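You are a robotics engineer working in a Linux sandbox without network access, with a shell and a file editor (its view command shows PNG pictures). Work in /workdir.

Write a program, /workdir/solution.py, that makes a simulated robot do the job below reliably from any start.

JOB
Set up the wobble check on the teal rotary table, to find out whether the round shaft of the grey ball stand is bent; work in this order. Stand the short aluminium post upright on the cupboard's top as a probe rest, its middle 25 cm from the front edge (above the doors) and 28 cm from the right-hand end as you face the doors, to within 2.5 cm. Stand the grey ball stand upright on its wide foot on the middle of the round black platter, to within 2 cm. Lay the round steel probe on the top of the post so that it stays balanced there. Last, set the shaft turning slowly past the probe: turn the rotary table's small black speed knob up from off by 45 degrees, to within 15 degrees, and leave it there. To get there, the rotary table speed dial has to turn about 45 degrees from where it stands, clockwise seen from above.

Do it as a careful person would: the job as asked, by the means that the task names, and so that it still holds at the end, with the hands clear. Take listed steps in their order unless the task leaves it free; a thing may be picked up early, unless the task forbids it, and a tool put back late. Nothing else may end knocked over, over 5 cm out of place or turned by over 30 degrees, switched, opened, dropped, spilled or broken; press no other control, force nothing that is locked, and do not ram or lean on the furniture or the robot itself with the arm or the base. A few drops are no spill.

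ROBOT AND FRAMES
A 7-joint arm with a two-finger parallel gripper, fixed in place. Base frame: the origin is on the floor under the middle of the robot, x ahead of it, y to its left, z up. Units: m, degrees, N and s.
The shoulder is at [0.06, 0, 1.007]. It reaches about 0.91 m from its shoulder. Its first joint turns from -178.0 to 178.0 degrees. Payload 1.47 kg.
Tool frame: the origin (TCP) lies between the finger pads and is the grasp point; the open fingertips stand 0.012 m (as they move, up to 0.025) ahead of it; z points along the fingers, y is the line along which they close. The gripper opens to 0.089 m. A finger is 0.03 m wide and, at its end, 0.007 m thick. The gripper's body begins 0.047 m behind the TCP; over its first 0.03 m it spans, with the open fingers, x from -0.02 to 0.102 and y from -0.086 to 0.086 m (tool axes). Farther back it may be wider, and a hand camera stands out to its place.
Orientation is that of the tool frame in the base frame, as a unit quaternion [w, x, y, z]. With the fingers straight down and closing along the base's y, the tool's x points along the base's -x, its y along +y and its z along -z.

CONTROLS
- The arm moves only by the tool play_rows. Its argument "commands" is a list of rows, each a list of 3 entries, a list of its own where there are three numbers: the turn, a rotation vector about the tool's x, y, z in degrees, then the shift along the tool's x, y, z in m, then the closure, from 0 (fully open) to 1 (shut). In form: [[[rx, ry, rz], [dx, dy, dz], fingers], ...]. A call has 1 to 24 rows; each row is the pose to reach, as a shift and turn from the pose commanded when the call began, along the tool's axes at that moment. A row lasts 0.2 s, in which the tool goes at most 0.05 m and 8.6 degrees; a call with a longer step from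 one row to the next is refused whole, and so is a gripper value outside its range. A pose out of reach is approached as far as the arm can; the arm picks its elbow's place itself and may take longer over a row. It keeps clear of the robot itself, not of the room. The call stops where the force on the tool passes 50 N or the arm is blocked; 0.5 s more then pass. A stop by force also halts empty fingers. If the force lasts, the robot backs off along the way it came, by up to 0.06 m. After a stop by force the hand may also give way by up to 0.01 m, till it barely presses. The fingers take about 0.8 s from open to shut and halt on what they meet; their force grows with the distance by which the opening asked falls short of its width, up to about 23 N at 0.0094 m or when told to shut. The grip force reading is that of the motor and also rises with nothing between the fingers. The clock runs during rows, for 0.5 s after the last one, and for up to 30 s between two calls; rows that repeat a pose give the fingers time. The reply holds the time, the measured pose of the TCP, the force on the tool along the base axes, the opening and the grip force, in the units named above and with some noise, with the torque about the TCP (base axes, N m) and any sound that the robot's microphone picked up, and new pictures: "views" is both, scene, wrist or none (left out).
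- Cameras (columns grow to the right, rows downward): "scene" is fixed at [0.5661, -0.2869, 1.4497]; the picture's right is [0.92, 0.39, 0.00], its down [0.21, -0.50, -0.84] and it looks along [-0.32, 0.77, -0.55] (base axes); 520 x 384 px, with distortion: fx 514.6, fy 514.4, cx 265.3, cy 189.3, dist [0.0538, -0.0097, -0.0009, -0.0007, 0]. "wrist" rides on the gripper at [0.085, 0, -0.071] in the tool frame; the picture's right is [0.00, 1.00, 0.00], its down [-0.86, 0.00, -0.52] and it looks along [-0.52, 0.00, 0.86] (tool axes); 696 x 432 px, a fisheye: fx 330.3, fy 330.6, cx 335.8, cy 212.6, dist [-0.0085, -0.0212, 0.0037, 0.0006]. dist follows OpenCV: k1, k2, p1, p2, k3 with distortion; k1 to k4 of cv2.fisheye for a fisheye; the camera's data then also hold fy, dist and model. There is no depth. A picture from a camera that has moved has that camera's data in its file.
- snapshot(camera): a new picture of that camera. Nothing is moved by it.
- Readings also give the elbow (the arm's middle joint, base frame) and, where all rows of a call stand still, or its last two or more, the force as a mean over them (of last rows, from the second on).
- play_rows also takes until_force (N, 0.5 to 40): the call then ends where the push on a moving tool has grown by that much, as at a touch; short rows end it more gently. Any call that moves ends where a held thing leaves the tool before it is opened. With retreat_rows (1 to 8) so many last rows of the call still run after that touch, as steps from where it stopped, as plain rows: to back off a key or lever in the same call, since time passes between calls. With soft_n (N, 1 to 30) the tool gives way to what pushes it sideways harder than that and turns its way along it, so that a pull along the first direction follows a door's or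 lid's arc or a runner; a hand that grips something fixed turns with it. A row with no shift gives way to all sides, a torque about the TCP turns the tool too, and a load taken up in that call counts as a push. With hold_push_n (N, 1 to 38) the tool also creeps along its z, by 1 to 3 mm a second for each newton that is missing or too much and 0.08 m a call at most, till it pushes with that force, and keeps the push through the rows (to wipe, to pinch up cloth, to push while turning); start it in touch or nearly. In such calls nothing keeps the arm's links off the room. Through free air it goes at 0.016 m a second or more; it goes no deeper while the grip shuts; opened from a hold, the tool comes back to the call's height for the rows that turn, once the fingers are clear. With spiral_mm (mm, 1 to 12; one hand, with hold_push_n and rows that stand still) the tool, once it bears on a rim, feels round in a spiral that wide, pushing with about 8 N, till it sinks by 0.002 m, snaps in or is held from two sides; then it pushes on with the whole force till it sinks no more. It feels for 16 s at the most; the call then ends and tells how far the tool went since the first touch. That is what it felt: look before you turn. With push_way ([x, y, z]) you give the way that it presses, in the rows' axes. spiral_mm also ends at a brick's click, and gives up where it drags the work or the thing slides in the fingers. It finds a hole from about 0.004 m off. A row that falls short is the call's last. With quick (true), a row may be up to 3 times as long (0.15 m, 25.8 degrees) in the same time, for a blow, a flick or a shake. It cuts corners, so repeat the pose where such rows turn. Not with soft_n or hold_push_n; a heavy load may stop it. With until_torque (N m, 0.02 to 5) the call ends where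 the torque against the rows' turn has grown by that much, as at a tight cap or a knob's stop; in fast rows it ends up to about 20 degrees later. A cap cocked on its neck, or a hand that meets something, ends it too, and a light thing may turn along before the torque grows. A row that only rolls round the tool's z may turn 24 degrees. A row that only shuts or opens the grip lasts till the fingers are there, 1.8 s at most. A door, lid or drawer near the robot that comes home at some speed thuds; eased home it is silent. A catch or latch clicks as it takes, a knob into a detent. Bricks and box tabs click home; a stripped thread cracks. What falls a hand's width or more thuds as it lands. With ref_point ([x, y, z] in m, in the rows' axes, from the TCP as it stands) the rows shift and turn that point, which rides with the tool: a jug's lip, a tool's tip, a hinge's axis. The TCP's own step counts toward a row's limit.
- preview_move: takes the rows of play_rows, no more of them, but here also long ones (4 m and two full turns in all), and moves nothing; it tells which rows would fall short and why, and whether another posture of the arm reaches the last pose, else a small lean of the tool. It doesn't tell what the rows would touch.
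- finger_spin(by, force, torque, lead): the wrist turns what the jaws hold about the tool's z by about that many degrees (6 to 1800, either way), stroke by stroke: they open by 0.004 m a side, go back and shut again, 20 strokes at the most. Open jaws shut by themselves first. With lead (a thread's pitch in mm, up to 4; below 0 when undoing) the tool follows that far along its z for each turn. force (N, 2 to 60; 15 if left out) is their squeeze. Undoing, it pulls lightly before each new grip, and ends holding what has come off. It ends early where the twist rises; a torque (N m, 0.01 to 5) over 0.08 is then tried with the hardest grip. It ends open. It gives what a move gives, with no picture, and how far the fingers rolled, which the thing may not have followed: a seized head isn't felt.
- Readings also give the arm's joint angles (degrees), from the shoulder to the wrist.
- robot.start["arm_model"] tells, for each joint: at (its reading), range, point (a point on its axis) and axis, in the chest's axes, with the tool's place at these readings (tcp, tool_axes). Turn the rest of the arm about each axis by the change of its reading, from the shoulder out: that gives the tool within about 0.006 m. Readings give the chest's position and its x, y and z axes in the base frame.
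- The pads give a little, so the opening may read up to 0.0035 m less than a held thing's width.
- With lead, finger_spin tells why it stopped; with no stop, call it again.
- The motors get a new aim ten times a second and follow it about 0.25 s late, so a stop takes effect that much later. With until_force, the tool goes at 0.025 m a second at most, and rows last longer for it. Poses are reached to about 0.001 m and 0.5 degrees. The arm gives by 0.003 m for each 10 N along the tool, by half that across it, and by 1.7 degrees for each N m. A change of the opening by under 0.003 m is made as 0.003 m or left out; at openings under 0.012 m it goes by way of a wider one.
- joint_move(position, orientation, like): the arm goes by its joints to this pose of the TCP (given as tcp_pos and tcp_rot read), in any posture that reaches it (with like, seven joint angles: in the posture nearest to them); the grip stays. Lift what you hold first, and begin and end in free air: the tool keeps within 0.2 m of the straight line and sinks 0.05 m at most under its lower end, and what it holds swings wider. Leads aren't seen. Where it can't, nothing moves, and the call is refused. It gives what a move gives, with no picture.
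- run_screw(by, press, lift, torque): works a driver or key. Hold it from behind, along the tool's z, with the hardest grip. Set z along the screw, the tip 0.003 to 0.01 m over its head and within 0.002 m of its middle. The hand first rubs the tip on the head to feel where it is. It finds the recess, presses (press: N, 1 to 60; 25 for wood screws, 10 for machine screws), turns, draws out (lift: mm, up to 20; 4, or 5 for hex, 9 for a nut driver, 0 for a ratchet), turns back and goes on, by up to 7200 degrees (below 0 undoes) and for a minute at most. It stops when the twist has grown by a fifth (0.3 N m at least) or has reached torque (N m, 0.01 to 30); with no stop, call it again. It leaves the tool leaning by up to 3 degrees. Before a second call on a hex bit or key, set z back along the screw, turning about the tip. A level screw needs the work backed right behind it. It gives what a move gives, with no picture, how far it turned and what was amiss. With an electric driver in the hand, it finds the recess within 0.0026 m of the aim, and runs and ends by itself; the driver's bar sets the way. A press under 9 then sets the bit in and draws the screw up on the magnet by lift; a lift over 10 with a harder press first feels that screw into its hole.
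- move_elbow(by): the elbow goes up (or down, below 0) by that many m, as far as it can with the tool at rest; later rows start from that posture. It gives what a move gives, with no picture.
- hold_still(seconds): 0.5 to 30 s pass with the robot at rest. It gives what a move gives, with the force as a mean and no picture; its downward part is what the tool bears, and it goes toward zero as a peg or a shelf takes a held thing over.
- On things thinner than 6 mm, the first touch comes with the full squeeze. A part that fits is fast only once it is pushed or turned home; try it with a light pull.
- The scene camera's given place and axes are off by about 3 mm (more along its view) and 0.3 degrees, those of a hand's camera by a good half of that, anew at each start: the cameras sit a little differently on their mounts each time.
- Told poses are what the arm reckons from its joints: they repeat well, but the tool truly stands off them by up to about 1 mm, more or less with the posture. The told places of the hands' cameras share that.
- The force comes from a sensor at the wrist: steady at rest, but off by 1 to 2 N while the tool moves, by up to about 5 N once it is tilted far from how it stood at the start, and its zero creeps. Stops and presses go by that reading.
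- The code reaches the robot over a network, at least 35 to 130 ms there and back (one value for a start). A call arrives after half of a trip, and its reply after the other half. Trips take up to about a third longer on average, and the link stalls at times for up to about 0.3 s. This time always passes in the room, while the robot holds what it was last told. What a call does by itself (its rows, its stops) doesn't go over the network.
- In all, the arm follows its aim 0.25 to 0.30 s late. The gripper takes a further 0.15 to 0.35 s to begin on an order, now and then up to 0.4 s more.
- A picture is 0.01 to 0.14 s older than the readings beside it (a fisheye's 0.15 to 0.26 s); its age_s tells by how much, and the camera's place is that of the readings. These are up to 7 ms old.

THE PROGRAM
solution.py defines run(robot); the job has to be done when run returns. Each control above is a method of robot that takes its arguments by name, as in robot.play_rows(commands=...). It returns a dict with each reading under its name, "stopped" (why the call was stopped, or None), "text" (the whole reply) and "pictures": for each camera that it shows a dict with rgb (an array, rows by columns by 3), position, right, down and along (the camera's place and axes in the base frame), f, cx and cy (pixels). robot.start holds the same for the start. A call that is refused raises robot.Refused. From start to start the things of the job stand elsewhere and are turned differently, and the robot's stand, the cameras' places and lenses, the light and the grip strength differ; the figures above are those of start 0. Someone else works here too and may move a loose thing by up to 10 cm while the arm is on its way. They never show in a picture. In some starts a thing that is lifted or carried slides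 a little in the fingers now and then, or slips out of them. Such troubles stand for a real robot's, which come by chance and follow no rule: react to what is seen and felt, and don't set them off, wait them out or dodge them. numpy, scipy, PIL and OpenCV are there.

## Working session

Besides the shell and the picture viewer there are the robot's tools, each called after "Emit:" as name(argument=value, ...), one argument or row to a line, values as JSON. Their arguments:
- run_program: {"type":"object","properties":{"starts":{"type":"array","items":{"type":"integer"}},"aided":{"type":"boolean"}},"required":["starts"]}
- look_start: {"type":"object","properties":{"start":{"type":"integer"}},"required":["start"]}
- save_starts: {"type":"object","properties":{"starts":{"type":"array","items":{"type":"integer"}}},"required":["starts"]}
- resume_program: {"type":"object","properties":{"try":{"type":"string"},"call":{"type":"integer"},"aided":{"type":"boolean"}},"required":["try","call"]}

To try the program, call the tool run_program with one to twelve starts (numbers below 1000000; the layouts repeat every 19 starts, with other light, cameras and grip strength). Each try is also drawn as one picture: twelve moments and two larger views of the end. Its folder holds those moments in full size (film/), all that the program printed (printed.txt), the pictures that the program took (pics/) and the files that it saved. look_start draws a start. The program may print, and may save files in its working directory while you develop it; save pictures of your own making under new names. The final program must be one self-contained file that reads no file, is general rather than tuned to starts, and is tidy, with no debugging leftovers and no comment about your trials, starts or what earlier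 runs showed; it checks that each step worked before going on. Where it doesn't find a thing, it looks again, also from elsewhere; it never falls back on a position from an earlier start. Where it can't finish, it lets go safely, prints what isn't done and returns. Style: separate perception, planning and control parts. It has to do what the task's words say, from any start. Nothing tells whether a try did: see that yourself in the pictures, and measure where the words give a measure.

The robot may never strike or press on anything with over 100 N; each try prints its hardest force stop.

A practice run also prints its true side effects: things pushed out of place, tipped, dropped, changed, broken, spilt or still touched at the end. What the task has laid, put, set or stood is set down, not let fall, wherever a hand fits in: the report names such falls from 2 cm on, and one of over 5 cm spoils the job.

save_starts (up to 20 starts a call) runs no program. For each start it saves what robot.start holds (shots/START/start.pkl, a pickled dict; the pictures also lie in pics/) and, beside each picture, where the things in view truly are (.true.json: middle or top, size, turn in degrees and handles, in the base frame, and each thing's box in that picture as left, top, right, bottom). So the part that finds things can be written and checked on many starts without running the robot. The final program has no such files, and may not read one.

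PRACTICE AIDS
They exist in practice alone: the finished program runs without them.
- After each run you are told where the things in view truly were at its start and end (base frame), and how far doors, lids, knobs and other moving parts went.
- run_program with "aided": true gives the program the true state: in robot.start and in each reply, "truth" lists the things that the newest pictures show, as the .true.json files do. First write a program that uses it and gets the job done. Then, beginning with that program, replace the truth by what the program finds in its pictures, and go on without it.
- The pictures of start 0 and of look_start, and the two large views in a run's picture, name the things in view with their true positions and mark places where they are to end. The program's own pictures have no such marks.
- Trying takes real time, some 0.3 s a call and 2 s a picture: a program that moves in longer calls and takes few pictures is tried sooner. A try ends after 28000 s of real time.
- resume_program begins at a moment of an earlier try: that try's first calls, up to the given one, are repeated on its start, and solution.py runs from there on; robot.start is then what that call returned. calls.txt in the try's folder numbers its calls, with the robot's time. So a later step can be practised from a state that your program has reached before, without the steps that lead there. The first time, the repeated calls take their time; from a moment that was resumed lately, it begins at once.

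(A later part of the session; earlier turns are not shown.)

Emit:
run_program(
  starts=[59,60,61,62,63,64,65,66],
  aided=true,
)

```text
start 59: the program ran to its end; ended at 315 s after 118 calls; force stops 0; side effects: short post was dropped, not set down; picture: runs/039_start59/film.png
truly, at the start (base frame, m): short aluminium post middle [0.499, 0.292, 0.924], turned 34.0 degrees; side cupboard top top [0.506, 0.77, 0.82], turned -90.0 degrees; grey ball stand middle [0.441, 0.408, 0.851], turned 159.0 degrees; platter top top [0.525, 0.27, 0.884], turned 180.0 degrees; steel probe middle [0.35, 0.45, 0.828], turned -90.0 degrees; short post top top [0.499, 0.292, 0.964], turned 22.0 degrees; rotary table speed dial middle [0.4, 0.27, 0.887], turned to 0.0 degrees (shut 0.0, open 180.0); rotary table platter middle [0.525, 0.27, 0.88], turned to -0.0 degrees (shut 0.0, open 360.0); rotary table middle [0.48, 0.27, 0.847], turned 180.0 degrees
truly, at the end (base frame, m): short aluminium post middle [0.524, 0.4, 0.86], turned 135.0 degrees; side cupboard top top [0.506, 0.77, 0.82], turned -90.0 degrees; grey ball stand middle [0.441, 0.408, 0.851], turned 159.0 degrees; platter top top [0.525, 0.27, 0.884], turned -179.0 degrees; steel probe middle [0.35, 0.45, 0.828], turned -90.0 degrees; short post top top [0.524, 0.4, 0.9], turned 123.0 degrees; rotary table speed dial middle [0.4, 0.27, 0.887], turned to 0.0 degrees (shut 0.0, open 180.0); rotary table platter middle [0.525, 0.27, 0.88], turned to 0.7 degrees (shut 0.0, open 360.0); rotary table middle [0.48, 0.27, 0.847], turned 180.0 degrees; rotary table plug middle [0.738, 0.41, 0.95], turned -90.0 degrees; rotary table cord middle [0.681, 0.354, 0.845]; charger plug middle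 [0.738, 0.55, 0.95], turned -90.0 degrees; right charger spring contact middle [0.396, 0.562, 0.844], slid to -0.0 (shut 0.0, open 0.003); battery charger middle [0.42, 0.59, 0.833], turned 180.0 degrees; charger cord middle [0.624, 0.58, 0.84]; left charger spring contact middle [0.397, 0.618, 0.844], slid to -0.0 (shut 0.0, open 0.003)
truly, parts that move: rotary table speed dial turns from 0 (shut) to 180 (open) degrees: 0 at the start, 0 to 0 on the way, 0 at the end; rotary table platter turns from 0 (shut) to 360 (open) degrees: -0 at the start, -0 to 1.3 on the way, 0.7 at the end; right charger spring contact slides from 0 (shut) to 3 (open) mm: -0 at the start, -0 to -0 on the way, -0 at the end; left charger spring contact slides from 0 (shut) to 3 (open) mm: -0 at the start, -0 to -0 on the way, -0 at the end
FORCED post 0.69; Dir 1.0; Dir 1.0; FORCED post 0.38; Dir 1.0; Dir 1.0; TOP [0.524, 0.4, 0.9] 0; HARNESS STOP; real 508; 2 slips

start 60: the program ran to its end; ended at 335 s after 122 calls; force stops 0; side effects: none; picture: runs/039_start60/film.png
truly, at the start (base frame, m): short aluminium post middle [0.508, 0.158, 0.924], turned -2.0 degrees; side cupboard top top [0.506, 0.67, 0.82], turned -90.0 degrees; grey ball stand middle [0.453, 0.362, 0.851], turned 97.0 degrees; platter top top [0.525, 0.17, 0.884], turned 180.0 degrees; steel probe middle [0.36, 0.331, 0.828], turned 55.0 degrees; short post top top [0.508, 0.158, 0.964], turned -14.0 degrees; rotary table speed dial middle [0.4, 0.17, 0.887], turned to 0.0 degrees (shut 0.0, open 180.0); rotary table platter middle [0.525, 0.17, 0.88], turned to 0.0 degrees (shut 0.0, open 360.0); rotary table middle [0.48, 0.17, 0.847], turned 180.0 degrees
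truly, at the end (base frame, m): short aluminium post middle [0.528, 0.303, 0.86], turned -180.0 degrees; side cupboard top top [0.506, 0.67, 0.82], turned -90.0 degrees; grey ball stand middle [0.453, 0.362, 0.851], turned 97.0 degrees; platter top top [0.525, 0.17, 0.884], turned -180.0 degrees; steel probe middle [0.36, 0.331, 0.828], turned 55.0 degrees; short post top top [0.528, 0.303, 0.9], turned 168.0 degrees; rotary table speed dial middle [0.4, 0.17, 0.887], turned to 0.0 degrees (shut 0.0, open 180.0); rotary table platter middle [0.525, 0.17, 0.88], turned to 0.2 degrees (shut 0.0, open 360.0); rotary table middle [0.48, 0.17, 0.847], turned 180.0 degrees; rotary table plug middle [0.738, 0.31, 0.95], turned -90.0 degrees; rotary table cord middle [0.681, 0.254, 0.845]; charger plug middle [0.738, 0.45, 0.95], turned -90.0 degrees; right charger spring contact middle [0.396, 0.462, 0.844], slid to -0.0 (shut 0.0, open 0.003); battery charger middle [0.42, 0.49, 0.833], turned 180.0 degrees; charger cord middle [0.624, 0.48, 0.84]; left charger spring contact middle [0.396, 0.518, 0.844], slid to -0.0 (shut 0.0, open 0.003)
truly, parts that move: rotary table speed dial turns from 0 (shut) to 180 (open) degrees: 0 at the start, 0 to 0 on the way, 0 at the end; rotary table platter turns from 0 (shut) to 360 (open) degrees: 0 at the start, 0 to 0.6 on the way, 0.2 at the end; right charger spring contact slides from 0 (shut) to 3 (open) mm: -0 at the start, -0 to -0 on the way, -0 at the end; left charger spring contact slides from 0 (shut) to 3 (open) mm: -0 at the start, -0 to -0 on the way, -0 at the end
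FORCED post 0.87; Dir 1.0; Dir 1.0; FORCED post 0.61; Dir 1.0; Dir 1.0; TOP [0.528, 0.303, 0.9] 0; HARNESS STOP; real 482; 2 slips

start 61: the program ran to its end; ended at 240 s after 93 calls; force stops 0; side effects: none; picture: runs/039_start61/film.png
truly, at the start (base frame, m): short aluminium post middle [0.527, 0.255, 0.924], turned -138.0 degrees; side cupboard top top [0.506, 0.72, 0.82], turned -90.0 degrees; grey ball stand middle [0.456, 0.362, 0.851], turned -107.0 degrees; platter top top [0.525, 0.22, 0.884], turned 180.0 degrees; steel probe middle [0.358, 0.389, 0.828], turned 44.0 degrees; short post top top [0.527, 0.255, 0.964], turned -150.0 degrees; rotary table speed dial middle [0.4, 0.22, 0.887], turned to 0.0 degrees (shut 0.0, open 180.0); rotary table platter middle [0.525, 0.22, 0.88], turned to -0.0 degrees (shut 0.0, open 360.0); rotary table middle [0.48, 0.22, 0.847], turned 180.0 degrees
truly, at the end (base frame, m): short aluminium post middle [0.525, 0.342, 0.86], turned 0.0 degrees; side cupboard top top [0.506, 0.72, 0.82], turned -90.0 degrees; grey ball stand middle [0.456, 0.362, 0.851], turned -107.0 degrees; platter top top [0.525, 0.22, 0.884], turned -173.0 degrees; steel probe middle [0.358, 0.389, 0.828], turned 44.0 degrees; short post top top [0.525, 0.342, 0.9], turned -12.0 degrees; rotary table speed dial middle [0.4, 0.22, 0.887], turned to 0.0 degrees (shut 0.0, open 180.0); rotary table platter middle [0.525, 0.22, 0.88], turned to 7.4 degrees (shut 0.0, open 360.0); rotary table middle [0.48, 0.22, 0.847], turned 180.0 degrees; rotary table plug middle [0.738, 0.36, 0.95], turned -90.0 degrees; rotary table cord middle [0.681, 0.304, 0.845]; charger plug middle [0.738, 0.5, 0.95], turned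 -90.0 degrees; right charger spring contact middle [0.396, 0.512, 0.844], slid to -0.0 (shut 0.0, open 0.003); battery charger middle [0.42, 0.54, 0.833], turned 180.0 degrees; charger cord middle [0.624, 0.53, 0.84]; left charger spring contact middle [0.397, 0.568, 0.844], slid to -0.0 (shut 0.0, open 0.003)
truly, parts that move: rotary table speed dial turns from 0 (shut) to 180 (open) degrees: 0 at the start, 0 to 0 on the way, 0 at the end; rotary table platter turns from 0 (shut) to 360 (open) degrees: -0 at the start, -1.2 to 8.5 on the way, 7.4 at the end; left charger spring contact slides from 0 (shut) to 3 (open) mm: -0 at the start, -0 to -0 on the way, -0 at the end; right charger spring contact slides from 0 (shut) to 3 (open) mm: -0 at the start, -0 to -0 on the way, -0 at the end
FORCED post 0.41; FORCED post 0.35; Dir 1.0; Dir 1.0; TOP [0.525, 0.342, 0.9] 0; HARNESS STOP; real 393; 2 slips

start 62: the program ran to its end; ended at 124 s after 47 calls; force stops 0; side effects: short post was dropped, not set down; picture: runs/039_start62/film.png
truly, at the start (base frame, m): short aluminium post middle [0.485, 0.247, 0.924], turned 90.0 degrees; side cupboard top top [0.506, 0.72, 0.82], turned -90.0 degrees; grey ball stand middle [0.404, 0.366, 0.851], turned 18.0 degrees; platter top top [0.525, 0.22, 0.884], turned 180.0 degrees; steel probe middle [0.34, 0.381, 0.828], turned 81.0 degrees; short post top top [0.485, 0.247, 0.964], turned 78.0 degrees; rotary table speed dial middle [0.4, 0.22, 0.887], turned to 0.0 degrees (shut 0.0, open 180.0)
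truly, at the end (base frame, m): short aluminium post middle [0.525, 0.352, 0.86], turned 90.0 degrees; side cupboard top top [0.506, 0.72, 0.82], turned -90.0 degrees; grey ball stand middle [0.404, 0.366, 0.851], turned 18.0 degrees; platter top top [0.525, 0.22, 0.884], turned -180.0 degrees; steel probe middle [0.34, 0.381, 0.828], turned 81.0 degrees; short post top top [0.525, 0.352, 0.9], turned 78.0 degrees; rotary table speed dial middle [0.4, 0.22, 0.887], turned to 0.0 degrees (shut 0.0, open 180.0); rotary table platter middle [0.525, 0.22, 0.88], turned to 0.2 degrees (shut 0.0, open 360.0); rotary table middle [0.48, 0.22, 0.847], turned 180.0 degrees; rotary table plug middle [0.738, 0.36, 0.95], turned -90.0 degrees; rotary table cord middle [0.681, 0.304, 0.845]; right charger spring contact middle [0.396, 0.512, 0.844], slid to -0.0 (shut 0.0, open 0.003); charger plug middle [0.738, 0.5, 0.95], turned -90.0 degrees; battery charger middle [0.42, 0.54, 0.833], turned 180.0 degrees; charger cord middle [0.624, 0.53, 0.84]; left charger spring contact middle [0.397, 0.568, 0.844], slid to -0.0 (shut 0.0, open 0.003)
truly, parts that move: rotary table speed dial turns from 0 (shut) to 180 (open) degrees: 0 at the start, 0 to 0 on the way, 0 at the end; rotary table platter turns from 0 (shut) to 360 (open) degrees: -0 at the start, -0 to 0.2 on the way, 0.2 at the end; left charger spring contact slides from 0 (shut) to 3 (open) mm: -0 at the start, -0 to -0 on the way, -0 at the end; right charger spring contact slides from 0 (shut) to 3 (open) mm: -0 at the start, -0 to -0 on the way, -0 at the end
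FORCED post 0.79; TOP [0.525, 0.352, 0.9] 0; HARNESS STOP; real 252; 1 slips

start 63: the program ran to its end; ended at 462 s after 165 calls; force stops 0; side effects: none; picture: runs/039_start63/film.png
truly, at the start (base frame, m): short aluminium post middle [0.513, 0.244, 0.924], turned -17.0 degrees; side cupboard top top [0.506, 0.72, 0.82], turned -90.0 degrees; grey ball stand middle [0.479, 0.436, 0.851], turned -13.0 degrees; platter top top [0.525, 0.22, 0.884], turned 180.0 degrees; steel probe middle [0.352, 0.413, 0.828], turned -4.0 degrees; short post top top [0.513, 0.244, 0.964], turned -29.0 degrees; rotary table speed dial middle [0.4, 0.22, 0.887], turned to 0.0 degrees (shut 0.0, open 180.0); rotary table platter middle [0.525, 0.22, 0.88], turned to -0.0 degrees (shut 0.0, open 360.0); rotary table middle [0.48, 0.22, 0.847], turned 180.0 degrees; rotary table plug middle [0.738, 0.36, 0.95], turned -90.0 degrees
truly, at the end (base frame, m): short aluminium post middle [0.526, 0.352, 0.86], turned -121.0 degrees; side cupboard top top [0.506, 0.72, 0.82], turned -90.0 degrees; grey ball stand middle [0.479, 0.436, 0.851], turned -13.0 degrees; platter top top [0.525, 0.22, 0.884], turned 172.0 degrees; steel probe middle [0.352, 0.413, 0.828], turned -4.0 degrees; short post top top [0.526, 0.352, 0.9], turned -133.0 degrees; rotary table speed dial middle [0.4, 0.22, 0.887], turned to 0.0 degrees (shut 0.0, open 180.0); rotary table platter middle [0.525, 0.22, 0.88], turned to -8.0 degrees (shut 0.0, open 360.0); rotary table middle [0.48, 0.22, 0.847], turned 180.0 degrees; rotary table plug middle [0.738, 0.36, 0.95], turned -90.0 degrees; rotary table cord middle [0.681, 0.304, 0.845]; charger plug middle [0.738, 0.5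, 0.95], turned -90.0 degrees; battery charger middle [0.42, 0.54, 0.833], turned 180.0 degrees; charger cord middle [0.624, 0.53, 0.84]; left charger spring contact middle [0.397, 0.568, 0.844], slid to -0.0 (shut 0.0, open 0.003)
truly, parts that move: rotary table speed dial turns from 0 (shut) to 180 (open) degrees: 0 at the start, 0 to 0 on the way, 0 at the end; rotary table platter turns from 0 (shut) to 360 (open) degrees: -0 at the start, -8 to -0 on the way, -8 at the end; right charger spring contact slides from 0 (shut) to 3 (open) mm: -0 at the start, -0 to -0 on the way, -0 at the end; left charger spring contact slides from 0 (shut) to 3 (open) mm: -0 at the start, -0 to -0 on the way, -0 at the end
FORCED post 0.53; Dir 1.0; Dir 1.0; FORCED post 0.7; Dir 1.0; Dir 1.0; Dir 1.0; Dir 1.0; TOP [0.526, 0.352, 0.9] 0; HARNESS STOP; real 800; 4 slips

start 64: the program ran to its end; ended at 171 s after 64 calls; force stops 0; side effects: short post was dropped, not set down; picture: runs/039_start64/film.png
truly, at the start (base frame, m): short aluminium post middle [0.579, 0.227, 0.924], turned 111.0 degrees; side cupboard top top [0.506, 0.72, 0.82], turned -90.0 degrees; grey ball stand middle [0.494, 0.42, 0.851], turned -73.0 degrees; platter top top [0.525, 0.22, 0.884], turned 180.0 degrees; steel probe middle [0.4, 0.401, 0.828], turned -76.0 degrees; short post top top [0.579, 0.227, 0.964], turned 99.0 degrees; rotary table speed dial middle [0.4, 0.22, 0.887], turned to 0.0 degrees (shut 0.0, open 180.0); rotary table platter middle [0.525, 0.22, 0.88], turned to -0.0 degrees (shut 0.0, open 360.0); rotary table middle [0.48, 0.22, 0.847], turned 180.0 degrees; battery charger middle [0.42, 0.54, 0.833], turned 180.0 degrees; rotary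 table plug middle [0.738, 0.36, 0.95], turned -90.0 degrees; rotary table cord middle [0.681, 0.304, 0.845]; charger plug middle [0.738, 0.5, 0.95], turned -90.0 degrees; charger cord middle [0.624, 0.53, 0.84]
truly, at the end (base frame, m): short aluminium post middle [0.526, 0.352, 0.86], turned 90.0 degrees; side cupboard top top [0.506, 0.72, 0.82], turned -90.0 degrees; grey ball stand middle [0.494, 0.42, 0.851], turned -73.0 degrees; platter top top [0.525, 0.22, 0.884], turned -172.0 degrees; steel probe middle [0.4, 0.401, 0.828], turned -76.0 degrees; short post top top [0.526, 0.352, 0.9], turned 78.0 degrees; rotary table speed dial middle [0.4, 0.22, 0.887], turned to 0.0 degrees (shut 0.0, open 180.0); rotary table platter middle [0.525, 0.22, 0.88], turned to 7.9 degrees (shut 0.0, open 360.0); rotary table middle [0.48, 0.22, 0.847], turned 180.0 degrees; rotary table plug middle [0.738, 0.36, 0.95], turned -90.0 degrees; rotary table cord middle [0.681, 0.304, 0.845]; charger plug middle [0.738, 0.5, 0.95], turned -90.0 degrees; right charger spring contact middle [0.396, 0.512, 0.844], slid to -0.0 (shut 0.0, open 0.003); battery charger middle [0.42, 0.54, 0.833], turned 180.0 degrees; charger cord middle [0.624, 0.53, 0.84]; left charger spring contact middle [0.397, 0.568, 0.844], slid to -0.0 (shut 0.0, open 0.003)
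truly, parts that move: rotary table speed dial turns from 0 (shut) to 180 (open) degrees: 0 at the start, 0 to 0 on the way, 0 at the end; rotary table platter turns from 0 (shut) to 360 (open) degrees: -0 at the start, -0.2 to 8.2 on the way, 7.9 at the end; right charger spring contact slides from 0 (shut) to 3 (open) mm: -0 at the start, -0 to -0 on the way, -0 at the end; left charger spring contact slides from 0 (shut) to 3 (open) mm: -0 at the start, -0 to -0 on the way, -0 at the end
FORCED post 0.46; FORCED post 0.88; TOP [0.526, 0.352, 0.9] 0; HARNESS STOP; real 334; 2 slips

start 65: the program ran to its end; ended at 128 s after 47 calls; force stops 0; side effects: short post was dropped, not set down; picture: runs/039_start65/film.png
truly, at the start (base frame, m): short aluminium post middle [0.497, 0.219, 0.924], turned -72.0 degrees; side cupboard top top [0.506, 0.72, 0.82], turned -90.0 degrees; grey ball stand middle [0.457, 0.398, 0.851], turned -79.0 degrees; platter top top [0.525, 0.22, 0.884], turned 180.0 degrees; steel probe middle [0.392, 0.39, 0.828], turned 101.0 degrees; short post top top [0.497, 0.219, 0.964], turned -84.0 degrees; rotary table speed dial middle [0.4, 0.22, 0.887], turned to 0.0 degrees (shut 0.0, open 180.0); rotary table platter middle [0.525, 0.22, 0.88], turned to 0.0 degrees (shut 0.0, open 360.0); rotary table middle [0.48, 0.22, 0.847], turned 180.0 degrees
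truly, at the end (base frame, m): short aluminium post middle [0.526, 0.351, 0.86], turned -90.0 degrees; side cupboard top top [0.506, 0.72, 0.82], turned -90.0 degrees; grey ball stand middle [0.457, 0.398, 0.851], turned -79.0 degrees; platter top top [0.525, 0.22, 0.884], turned 180.0 degrees; steel probe middle [0.392, 0.39, 0.828], turned 101.0 degrees; short post top top [0.526, 0.351, 0.9], turned -102.0 degrees; rotary table speed dial middle [0.4, 0.22, 0.887], turned to 0.0 degrees (shut 0.0, open 180.0); rotary table platter middle [0.525, 0.22, 0.88], turned to -0.1 degrees (shut 0.0, open 360.0); rotary table middle [0.48, 0.22, 0.847], turned 180.0 degrees; rotary table plug middle [0.738, 0.36, 0.95], turned -90.0 degrees; rotary table cord middle [0.681, 0.304, 0.845]; charger plug middle [0.738, 0.5, 0.95], turned -90.0 degrees; right charger spring contact middle [0.396, 0.512, 0.844], slid to -0.0 (shut 0.0, open 0.003); battery charger middle [0.42, 0.54, 0.833], turned 180.0 degrees; charger cord middle [0.624, 0.53, 0.84]; left charger spring contact middle [0.397, 0.568, 0.844], slid to -0.0 (shut 0.0, open 0.003)
truly, parts that move: rotary table speed dial turns from 0 (shut) to 180 (open) degrees: 0 at the start, 0 to 0 on the way, 0 at the end; rotary table platter turns from 0 (shut) to 360 (open) degrees: 0 at the start, -0.2 to 0 on the way, -0.1 at the end; right charger spring contact slides from 0 (shut) to 3 (open) mm: -0 at the start, -0 to -0 on the way, -0 at the end; left charger spring contact slides from 0 (shut) to 3 (open) mm: -0 at the start, -0 to -0 on the way, -0 at the end
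FORCED post 0.89; TOP [0.526, 0.351, 0.9] 0; HARNESS STOP; real 275; 1 slips

start 66: the program ran to its end; ended at 127 s after 47 calls; force stops 0; side effects: short post was dropped, not set down; picture: runs/039_start66/film.png
truly, at the start (base frame, m): short aluminium post middle [0.522, 0.154, 0.924], turned -53.0 degrees; side cupboard top top [0.506, 0.67, 0.82], turned -90.0 degrees; grey ball stand middle [0.446, 0.327, 0.851], turned 107.0 degrees; platter top top [0.525, 0.17, 0.884], turned 180.0 degrees; steel probe middle [0.371, 0.333, 0.828], turned 110.0 degrees; short post top top [0.522, 0.154, 0.964], turned -65.0 degrees; rotary table speed dial middle [0.4, 0.17, 0.887], turned to 0.0 degrees (shut 0.0, open 180.0); rotary table platter middle [0.525, 0.17, 0.88], turned to 0.0 degrees (shut 0.0, open 360.0); rotary table middle [0.48, 0.17, 0.847], turned 180.0 degrees
truly, at the end (base frame, m): short aluminium post middle [0.526, 0.295, 0.86], turned 0.0 degrees; side cupboard top top [0.506, 0.67, 0.82], turned -90.0 degrees; grey ball stand middle [0.446, 0.327, 0.851], turned 107.0 degrees; platter top top [0.525, 0.17, 0.884], turned -180.0 degrees; steel probe middle [0.371, 0.333, 0.828], turned 110.0 degrees; short post top top [0.526, 0.295, 0.9], turned -12.0 degrees; rotary table speed dial middle [0.4, 0.17, 0.887], turned to 0.0 degrees (shut 0.0, open 180.0); rotary table platter middle [0.525, 0.17, 0.88], turned to 0.1 degrees (shut 0.0, open 360.0); rotary table middle [0.48, 0.17, 0.847], turned 180.0 degrees; rotary table plug middle [0.738, 0.31, 0.95], turned -90.0 degrees; rotary table cord middle [0.681, 0.254, 0.845]; charger plug middle [0.738, 0.45, 0.95], turned -90.0 degrees; right charger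 spring contact middle [0.396, 0.462, 0.844], slid to -0.0 (shut 0.0, open 0.003); battery charger middle [0.42, 0.49, 0.833], turned 180.0 degrees; charger cord middle [0.624, 0.48, 0.84]; left charger spring contact middle [0.396, 0.518, 0.844], slid to -0.0 (shut 0.0, open 0.003)
truly, parts that move: rotary table speed dial turns from 0 (shut) to 180 (open) degrees: 0 at the start, 0 to 0 on the way, 0 at the end; rotary table platter turns from 0 (shut) to 360 (open) degrees: 0 at the start, 0 to 0.2 on the way, 0.1 at the end; right charger spring contact slides from 0 (shut) to 3 (open) mm: -0 at the start, -0 to -0 on the way, -0 at the end; left charger spring contact slides from 0 (shut) to 3 (open) mm: -0 at the start, -0 to -0 on the way, -0 at the end
FORCED post 0.83; TOP [0.526, 0.295, 0.9] 0; HARNESS STOP; real 271; 1 slips
```

```bash
cd /workdir; cut -c1-230 runs/039_start62/log.txt | sed -n 18,80p
```

```text
10 move<take<bring<_bring t49.3 p[0.4841,0.248,1.041] a[90.0,0.0,-0.0] F[0.0,-0.1,0.0] w0.07 q[42,2,-12,102,1,76,-60]   
11 SNAP 4 view<look<take<bring<_bring  P[0.485,0.247,0.924]/90/0 S[0.404,0.366,0.851]/18/0 R[0.34,0.381,0.828]/81/0
      refit post [0.484,0.245,0.921] ax[0.0,0.0,1.0] 0.83
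12 move<take<bring<_bring t50.8 p[0.4839,0.2444,0.9918] a[89.0,-0.0,0.0] F[-0.1,0.1,0.1] w0.07 q[42,3,-12,109,1,68,-60]   
13 SNAP 5 view<look<take<bring<_bring  P[0.485,0.247,0.924]/90/0 S[0.404,0.366,0.851]/18/0 R[0.34,0.381,0.828]/81/0
      refit post [0.484,0.245,0.921] ax[0.0,0.0,1.0] 0.74
14 feel_down<take<bring<_bring t54.8 p[0.4838,0.2453,0.9312] a[89.0,-0.0,0.0] F[0.0,-0.1,0.1] w0.07 q[41,6,-12,116,2,58,-60]   
15 set_opening<close_on<take<bring t56.9 p[0.4838,0.2454,0.9316] a[89.0,-0.0,0.0] F[-0.2,0.1,0.1] w0.04 q[41,6,-12,116,2,58,-60]   
16 rise_to<_drop_carry<put<bring t58.1 p[0.4836,0.2455,0.973] a[89.0,-0.0,0.0] F[-0.2,0.0,-1.7] w0.04 q[41,4,-11,112,1,65,-60]   
FORCED post 0.79
17 _drop_carry<put<bring<_bring<work t60.3 p[0.5243,0.3509,0.9732] a[90.0,-0.0,-0.0] F[0.1,0.0,0.1] w0.0436 q[47,22,-12,88,4,71,-56]  thud 
Trouble: the post slipped out of the fingers.
18 set_opening<release<let_go<work t61.5 p[0.5241,0.3511,0.9732] a[90.0,-0.0,-0.0] F[-0.1,-0.1,-0.1] w0.0495 q[47,22,-12,88,4,71,-56]   
19 set_opening<release<let_go<work t62.7 p[0.5241,0.351,0.9732] a[90.0,-0.0,-0.0] F[-0.1,0.1,0.1] w0.0576 q[47,22,-12,88,4,71,-56]   
20 rise_to<let_go<work<_w t64.7 p[0.5244,0.3517,1.0719] a[90.0,-0.0,-0.0] F[0.0,-0.1,0.1] w0.0576 q[45,23,-11,70,4,87,-55]   
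21 set_opening<views_from<survey<work t66.1 p[0.5245,0.3517,1.0723] a[90.0,-0.0,-0.0] F[0.1,0.2,-0.1] w0.0884 q[45,23,-11,70,4,87,-55]   
22 fly<views_from<survey<work<_w t69.6 p[0.3007,0.4411,1.139] a[-0.0,38.0,0.0] F[0.1,-0.2,0.0] w0.0884 q[46,-6,29,104,-35,73,83]   
23 SNAP 6 view<views_from<survey<work<_w  P[0.508,0.336,0.86]/77/0 S[0.404,0.366,0.851]/18/0 R[0.34,0.381,0.828]/81/0
24 fly<views_from<survey<work<_w t73.6 p[0.4845,0.2331,1.1137] a[90.0,30.0,0.0] F[0.2,0.2,-0.2] w0.0884 q[38,-8,-20,108,27,72,-79]   
25 SNAP 7 view<views_from<survey<work<_w  P[0.508,0.336,0.86]/77/0 S[0.404,0.366,0.851]/18/0 R[0.34,0.381,0.828]/81/0
      refit ball stand [0.402,0.367,0.848] ax[0.0,0.0,1.0] 0.92
      refit probe [0.34,0.381,0.825] ax[0.15,0.99,0.0] 0.85
      search post 30s [0.507,0.337,0.857] ax[0.0,0.0,1.0] 0.76 | [0.517,0.32,0.857] ax[0.0,0.0,1.0] 0.37 | [0.315,0.637,0.837] ax[0.84,0.54,0.0] 0.35
      found post [0.507,0.337,0.857] ax[0.0,0.0,1.0]
26 preview every row is in reach
27 move<take<bring<_bring t89.5 p[0.5081,0.3359,0.9777] a[77.0,0.0,-0.0] F[0.7,-0.2,0.4] w0.0537 q[49,17,-14,94,4,69,-43]   
28 SNAP 8 view<look<take<bring<_bring  P[0.508,0.336,0.86]/77/0 S[0.404,0.366,0.851]/18/0 R[0.34,0.381,0.828]/81/0
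      refit post [0.508,0.334,0.857] ax[0.0,0.0,1.0] 0.78
29 move<take<bring<_bring t91.1 p[0.5066,0.3346,0.9308] a[77.0,0.0,-0.0] F[-0.1,0.0,0.1] w0.0537 q[48,19,-13,99,5,62,-44]   
30 SNAP 9 view<look<take<bring<_bring  P[0.508,0.336,0.86]/77/0 S[0.404,0.366,0.851]/18/0 R[0.34,0.381,0.828]/81/0
      refit post [0.506,0.335,0.857] ax[0.0,0.0,1.0] 0.74
31 feel_down<take<bring<_bring t95.2 p[0.5079,0.335,0.8676] a[77.0,0.0,-0.0] F[0.1,0.3,0.2] w0.0537 q[48,23,-12,104,6,54,-45]   
32 set_opening<close_on<take<bring t96.9 p[0.5078,0.3351,0.8674] a[77.0,0.0,-0.0] F[0.4,0.3,0.5] w0.04 q[48,23,-12,104,6,54,-45]   
33 rise_to<carry<_drop_carry<put t98.1 p[0.5078,0.3342,0.9092] a[77.0,0.0,-0.0] F[-0.1,0.1,-1.0] w0.04 q[47,20,-12,101,5,59,-44]   
34 move<carry<_drop_carry<put t99.1 p[0.5246,0.3515,0.91] a[90.0,-0.0,0.0] F[0.0,0.2,-1.1] w0.04 q[45,25,-10,94,5,62,-56]   
35 feel_down<set_on_support<carry<_drop_carry t104.5 p[0.5246,0.3507,0.8739] a[90.0,-0.0,0.0] F[-0.2,0.2,-1.0] w0.04 q[45,27,-9,97,5,57,-56]   
36 feel_down<set_on_support<carry<_drop_carry t106.7 p[0.5247,0.3515,0.8674] a[90.0,0.0,-0.0] F[0.2,0.0,0.4] w0.04 q[47,27,-12,98,6,55,-57] STOP stopped in row 8: the force on the tool changed by as much a  
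37 feel_down<set_on_support<carry<_drop_carry t108.0 p[0.5245,0.3515,0.8674] a[90.0,0.0,-0.0] F[-0.1,-0.1,0.6] w0.04 q[47,27,-11,98,6,55,-57] STOP stopped in row 4: the force on the tool changed by as much a  
38 set_opening<release<set_on_support<carry t109.2 p[0.5245,0.3515,0.8673] a[90.0,0.0,-0.0] F[0.1,0.2,0.0] w0.0455 q[47,27,-11,98,6,55,-57]   
39 set_opening<release<set_on_support<carry t110.4 p[0.5245,0.3515,0.8674] a[90.0,0.0,-0.0] F[0.0,0.2,0.1] w0.0537 q[47,27,-11,98,6,55,-57]   
40 move<set_on_support<carry<_drop_carry t112.1 p[0.5244,0.3512,0.9579] a[90.0,0.0,-0.0] F[-0.1,0.1,0.0] w0.0537 q[46,22,-11,90,4,68,-55]   
41 set_opening<is_empty<set_on_support<carry t113.7 p[0.5245,0.3513,0.9579] a[90.0,0.0,-0.0] F[0.1,0.2,0.0] w0.0 q[46,22,-11,90,4,68,-56]   
42 rise_to<views_from<survey<work t114.9 p[0.524,0.3513,1.0702] a[90.0,0.0,-0.0] F[-0.5,0.2,-0.3] w0.0 q[45,22,-10,71,4,87,-55]   
43 set_opening<views_from<survey<work t116.7 p[0.5246,0.3518,1.0709] a[90.0,0.0,-0.0] F[0.0,0.0,0.2] w0.0889 q[45,22,-10,71,4,87,-55]   
44 fly<views_from<survey<work<_w t120.2 p[0.3013,0.4415,1.139] a[-0.0,38.0,0.0] F[0.3,-0.3,0.0] w0.0889 q[47,-6,28,104,-35,73,83]   
45 SNAP 10 view<views_from<survey<work<_w  P[0.525,0.352,0.86]/90/0 S[0.404,0.366,0.851]/18/0 R[0.34,0.381,0.828]/81/0
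46 fly<views_from<survey<work<_w t124.2 p[0.4843,0.2321,1.1137] a[90.0,30.0,0.0] F[0.1,0.2,0.1] w0.0889 q[38,-8,-21,108,27,72,-79]   
47 SNAP 11 view<views_from<survey<work<_w  P[0.525,0.352,0.86]/90/0 S[0.404,0.366,0.851]/18/0 R[0.34,0.381,0.828]/81/0
      refit post [0.524,0.353,0.857] ax[0.0,0.0,1.0] 0.75
      refit ball stand [0.402,0.367,0.848] ax[0.0,0.0,1.0] 0.92
      refit probe [0.34,0.382,0.825] ax[0.14,0.99,0.0] 0.88
TOP [0.525, 0.352, 0.9] 0
HARNESS STOP
real 252
```

```bash
cd /workdir; grep -v "^      " runs/039_start59/log.txt | cut -c1-200 | sed -n 18,130p | grep -E "set_on|FORCED|close_on|Trouble|SNAP.*survey" | cut -c1-190
```

```text
Trouble: the post slipped out of the fingers.
23 SNAP 6 view<views_from<survey<work<_w  P[0.503,0.422,0.84]/22/90 S[0.441,0.408,0.851]/159/0 R[0.35,0.45,0.828]/-90/0
25 SNAP 7 view<views_from<survey<work<_w  P[0.503,0.422,0.84]/22/90 S[0.441,0.408,0.851]/159/0 R[0.35,0.45,0.828]/-90/0
35 set_opening<close_on<take<bring t111.1 p[0.5114,0.3959,0.8474] a[114.0,-5.0,-0.0] F[-0.4,0.4,0.2] w0.0399 q[54,34,-14,91,4,57,-73]   
38 feel_down<set_on_support<carry<_drop_carry t120.0 p[0.5997,0.4333,0.8555] a[150.0,-5.0,-0.0] F[-0.3,0.2,-1.3] w0.0399 q[43,51,-5,60,0,67,-110]   
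39 feel_down<set_on_support<carry<_drop_carry t122.3 p[0.5993,0.4341,0.8474] a[150.0,-5.0,-0.0] F[-0.2,0.1,0.4] w0.0399 q[43,52,-5,61,0,66,-110] STOP stopped in row 9: the force on the tool 
40 feel_down<set_on_support<carry<_drop_carry t124.0 p[0.5992,0.4341,0.8474] a[150.0,-5.0,-0.0] F[0.0,0.1,0.7] w0.0399 q[43,52,-5,61,0,66,-110] STOP stopped in row 5: the force on the tool c
41 set_opening<release<set_on_support<carry t125.5 p[0.5991,0.4338,0.8471] a[150.0,-5.0,0.0] F[-0.1,-0.3,0.2] w0.0451 q[43,52,-5,61,-1,66,-110]   
42 set_opening<release<set_on_support<carry t126.9 p[0.5991,0.4338,0.8471] a[150.0,-5.0,0.0] F[-0.1,0.0,0.5] w0.0531 q[43,52,-5,61,-1,66,-110]   
43 move<set_on_support<carry<_drop_carry t128.9 p[0.5996,0.4335,0.9374] a[150.0,-5.0,0.0] F[0.2,0.0,0.5] w0.0536 q[42,50,-4,48,-1,80,-110]   
44 set_opening<is_empty<set_on_support<carry t130.5 p[0.5996,0.4334,0.9374] a[150.0,-5.0,0.0] F[-0.3,0.0,0.0] w0.0 q[42,50,-4,48,-1,80,-110]   
48 SNAP 10 view<views_from<survey<work<_w  P[0.576,0.448,0.84]/60/90 S[0.441,0.408,0.851]/159/0 R[0.35,0.45,0.828]/-90/0
50 SNAP 11 view<views_from<survey<work<_w  P[0.576,0.448,0.84]/60/90 S[0.441,0.408,0.851]/159/0 R[0.35,0.45,0.828]/-90/0
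60 set_opening<close_on<take<bring t177.2 p[0.5664,0.4517,0.8489] a[-29.0,50.0,0.0] F[0.0,-0.4,-0.1] w0.0399 q[59,47,-5,78,-54,62,115]   
FORCED post 0.38
Trouble: the post slipped out of the fingers.
68 SNAP 14 view<views_from<survey<work<_w  P[0.565,0.398,0.84]/31/90 S[0.441,0.408,0.851]/159/0 R[0.35,0.45,0.828]/-90/0
70 SNAP 15 view<views_from<survey<work<_w  P[0.565,0.398,0.84]/31/90 S[0.441,0.408,0.851]/159/0 R[0.35,0.45,0.828]/-90/0
77 set_opening<close_on<take<bring t220.8 p[0.5858,0.4098,0.8579] a[33.0,10.0,0.0] F[0.2,0.7,0.4] w0.0399 q[50,38,-15,86,12,47,-2]   
80 feel_down<set_on_support<carry<_drop_carry t229.9 p[0.5453,0.5337,0.865] a[90.0,10.0,-0.0] F[-0.1,0.2,-1.2] w0.0399 q[46,53,0,56,8,63,-48]   
81 feel_down<set_on_support<carry<_drop_carry t232.1 p[0.546,0.5325,0.858] a[90.0,10.0,0.0] F[-0.4,-0.1,0.9] w0.0399 q[46,53,0,57,8,62,-48] STOP stopped in row 8: the force on the tool chang
82 feel_down<set_on_support<carry<_drop_carry t233.6 p[0.546,0.5326,0.858] a[90.0,10.0,0.0] F[-0.5,0.1,1.1] w0.0399 q[46,53,0,57,8,62,-48] STOP stopped in row 4: the force on the tool change
83 set_opening<release<set_on_support<carry t234.8 p[0.545,0.532,0.8581] a[90.0,10.0,0.0] F[-0.5,0.3,0.7] w0.0456 q[46,53,0,58,8,62,-48]   
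84 set_opening<release<set_on_support<carry t236.0 p[0.545,0.532,0.8581] a[90.0,10.0,0.0] F[-0.4,0.4,0.9] w0.0536 q[46,53,0,58,8,62,-48]   
85 move<set_on_support<carry<_drop_carry t237.8 p[0.5457,0.5323,0.9473] a[90.0,10.0,0.0] F[-0.3,-0.2,0.0] w0.0536 q[45,52,0,44,7,76,-46]   
86 set_opening<is_empty<set_on_support<carry t239.4 p[0.5458,0.5324,0.948] a[90.0,10.0,0.0] F[-0.2,0.0,0.4] w0.0 q[45,52,0,44,7,76,-46]   
90 SNAP 18 view<views_from<survey<work<_w  P[0.545,0.509,0.84]/-156/90 S[0.441,0.408,0.851]/159/0 R[0.35,0.45,0.828]/-90/0
92 SNAP 19 view<views_from<survey<work<_w  P[0.545,0.509,0.84]/-156/90 S[0.441,0.408,0.851]/159/0 R[0.35,0.45,0.828]/-90/0
102 set_opening<close_on<take<bring t282.5 p[0.5434,0.4975,0.8487] a[89.0,50.0,-0.0] F[-0.6,0.3,0.2] w0.0399 q[43,38,-6,95,79,39,-112]   
105 feel_down<set_on_support<carry<_drop_carry t289.1 p[0.5175,0.4047,0.9108] a[135.0,-40.0,0.0] F[0.1,-0.1,-1.3] w0.0399 q[81,40,-37,85,-19,67,-76]   
106 feel_down<set_on_support<carry<_drop_carry t294.6 p[0.5187,0.4046,0.8749] a[135.0,-40.0,0.0] F[0.3,0.0,-1.1] w0.0399 q[80,43,-35,86,-19,63,-74]   
107 feel_down<set_on_support<carry<_drop_carry t296.4 p[0.5179,0.4052,0.871] a[135.0,-40.0,-0.0] F[-0.2,-0.3,0.1] w0.0399 q[80,43,-35,87,-19,62,-73] STOP stopped in row 6: the force on the t
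108 feel_down<set_on_support<carry<_drop_carry t297.7 p[0.5179,0.4054,0.8711] a[135.0,-40.0,-0.0] F[-0.3,0.2,-0.1] w0.0399 q[80,43,-35,87,-19,63,-73] STOP stopped in row 4: the force on the 
109 set_opening<release<set_on_support<carry t298.9 p[0.5179,0.4054,0.871] a[135.0,-40.0,0.0] F[0.0,-0.1,-0.2] w0.0456 q[80,43,-35,86,-19,63,-74]   
110 set_opening<release<set_on_support<carry t300.2 p[0.5177,0.4052,0.8709] a[135.0,-40.0,0.0] F[0.1,-0.2,0.0] w0.0536 q[80,43,-35,86,-19,63,-74]   
111 move<set_on_support<carry<_drop_carry t302.0 p[0.5175,0.4042,0.9611] a[135.0,-40.0,-0.0] F[0.4,-0.5,-0.3] w0.0536 q[80,37,-35,81,-20,73,-78]   
112 set_opening<is_empty<set_on_support<carry t303.6 p[0.5176,0.4044,0.9608] a[135.0,-40.0,-0.0] F[-0.1,0.1,-0.1] w0.0 q[80,37,-35,81,-20,73,-78]   
116 SNAP 22 view<views_from<survey<work<_w  P[0.524,0.4,0.86]/135/0 S[0.441,0.408,0.851]/159/0 R[0.35,0.45,0.828]/-90/0
118 SNAP 23 view<views_from<survey<work<_w  P[0.524,0.4,0.86]/135/0 S[0.441,0.408,0.851]/159/0 R[0.35,0.45,0.828]/-90/0
```

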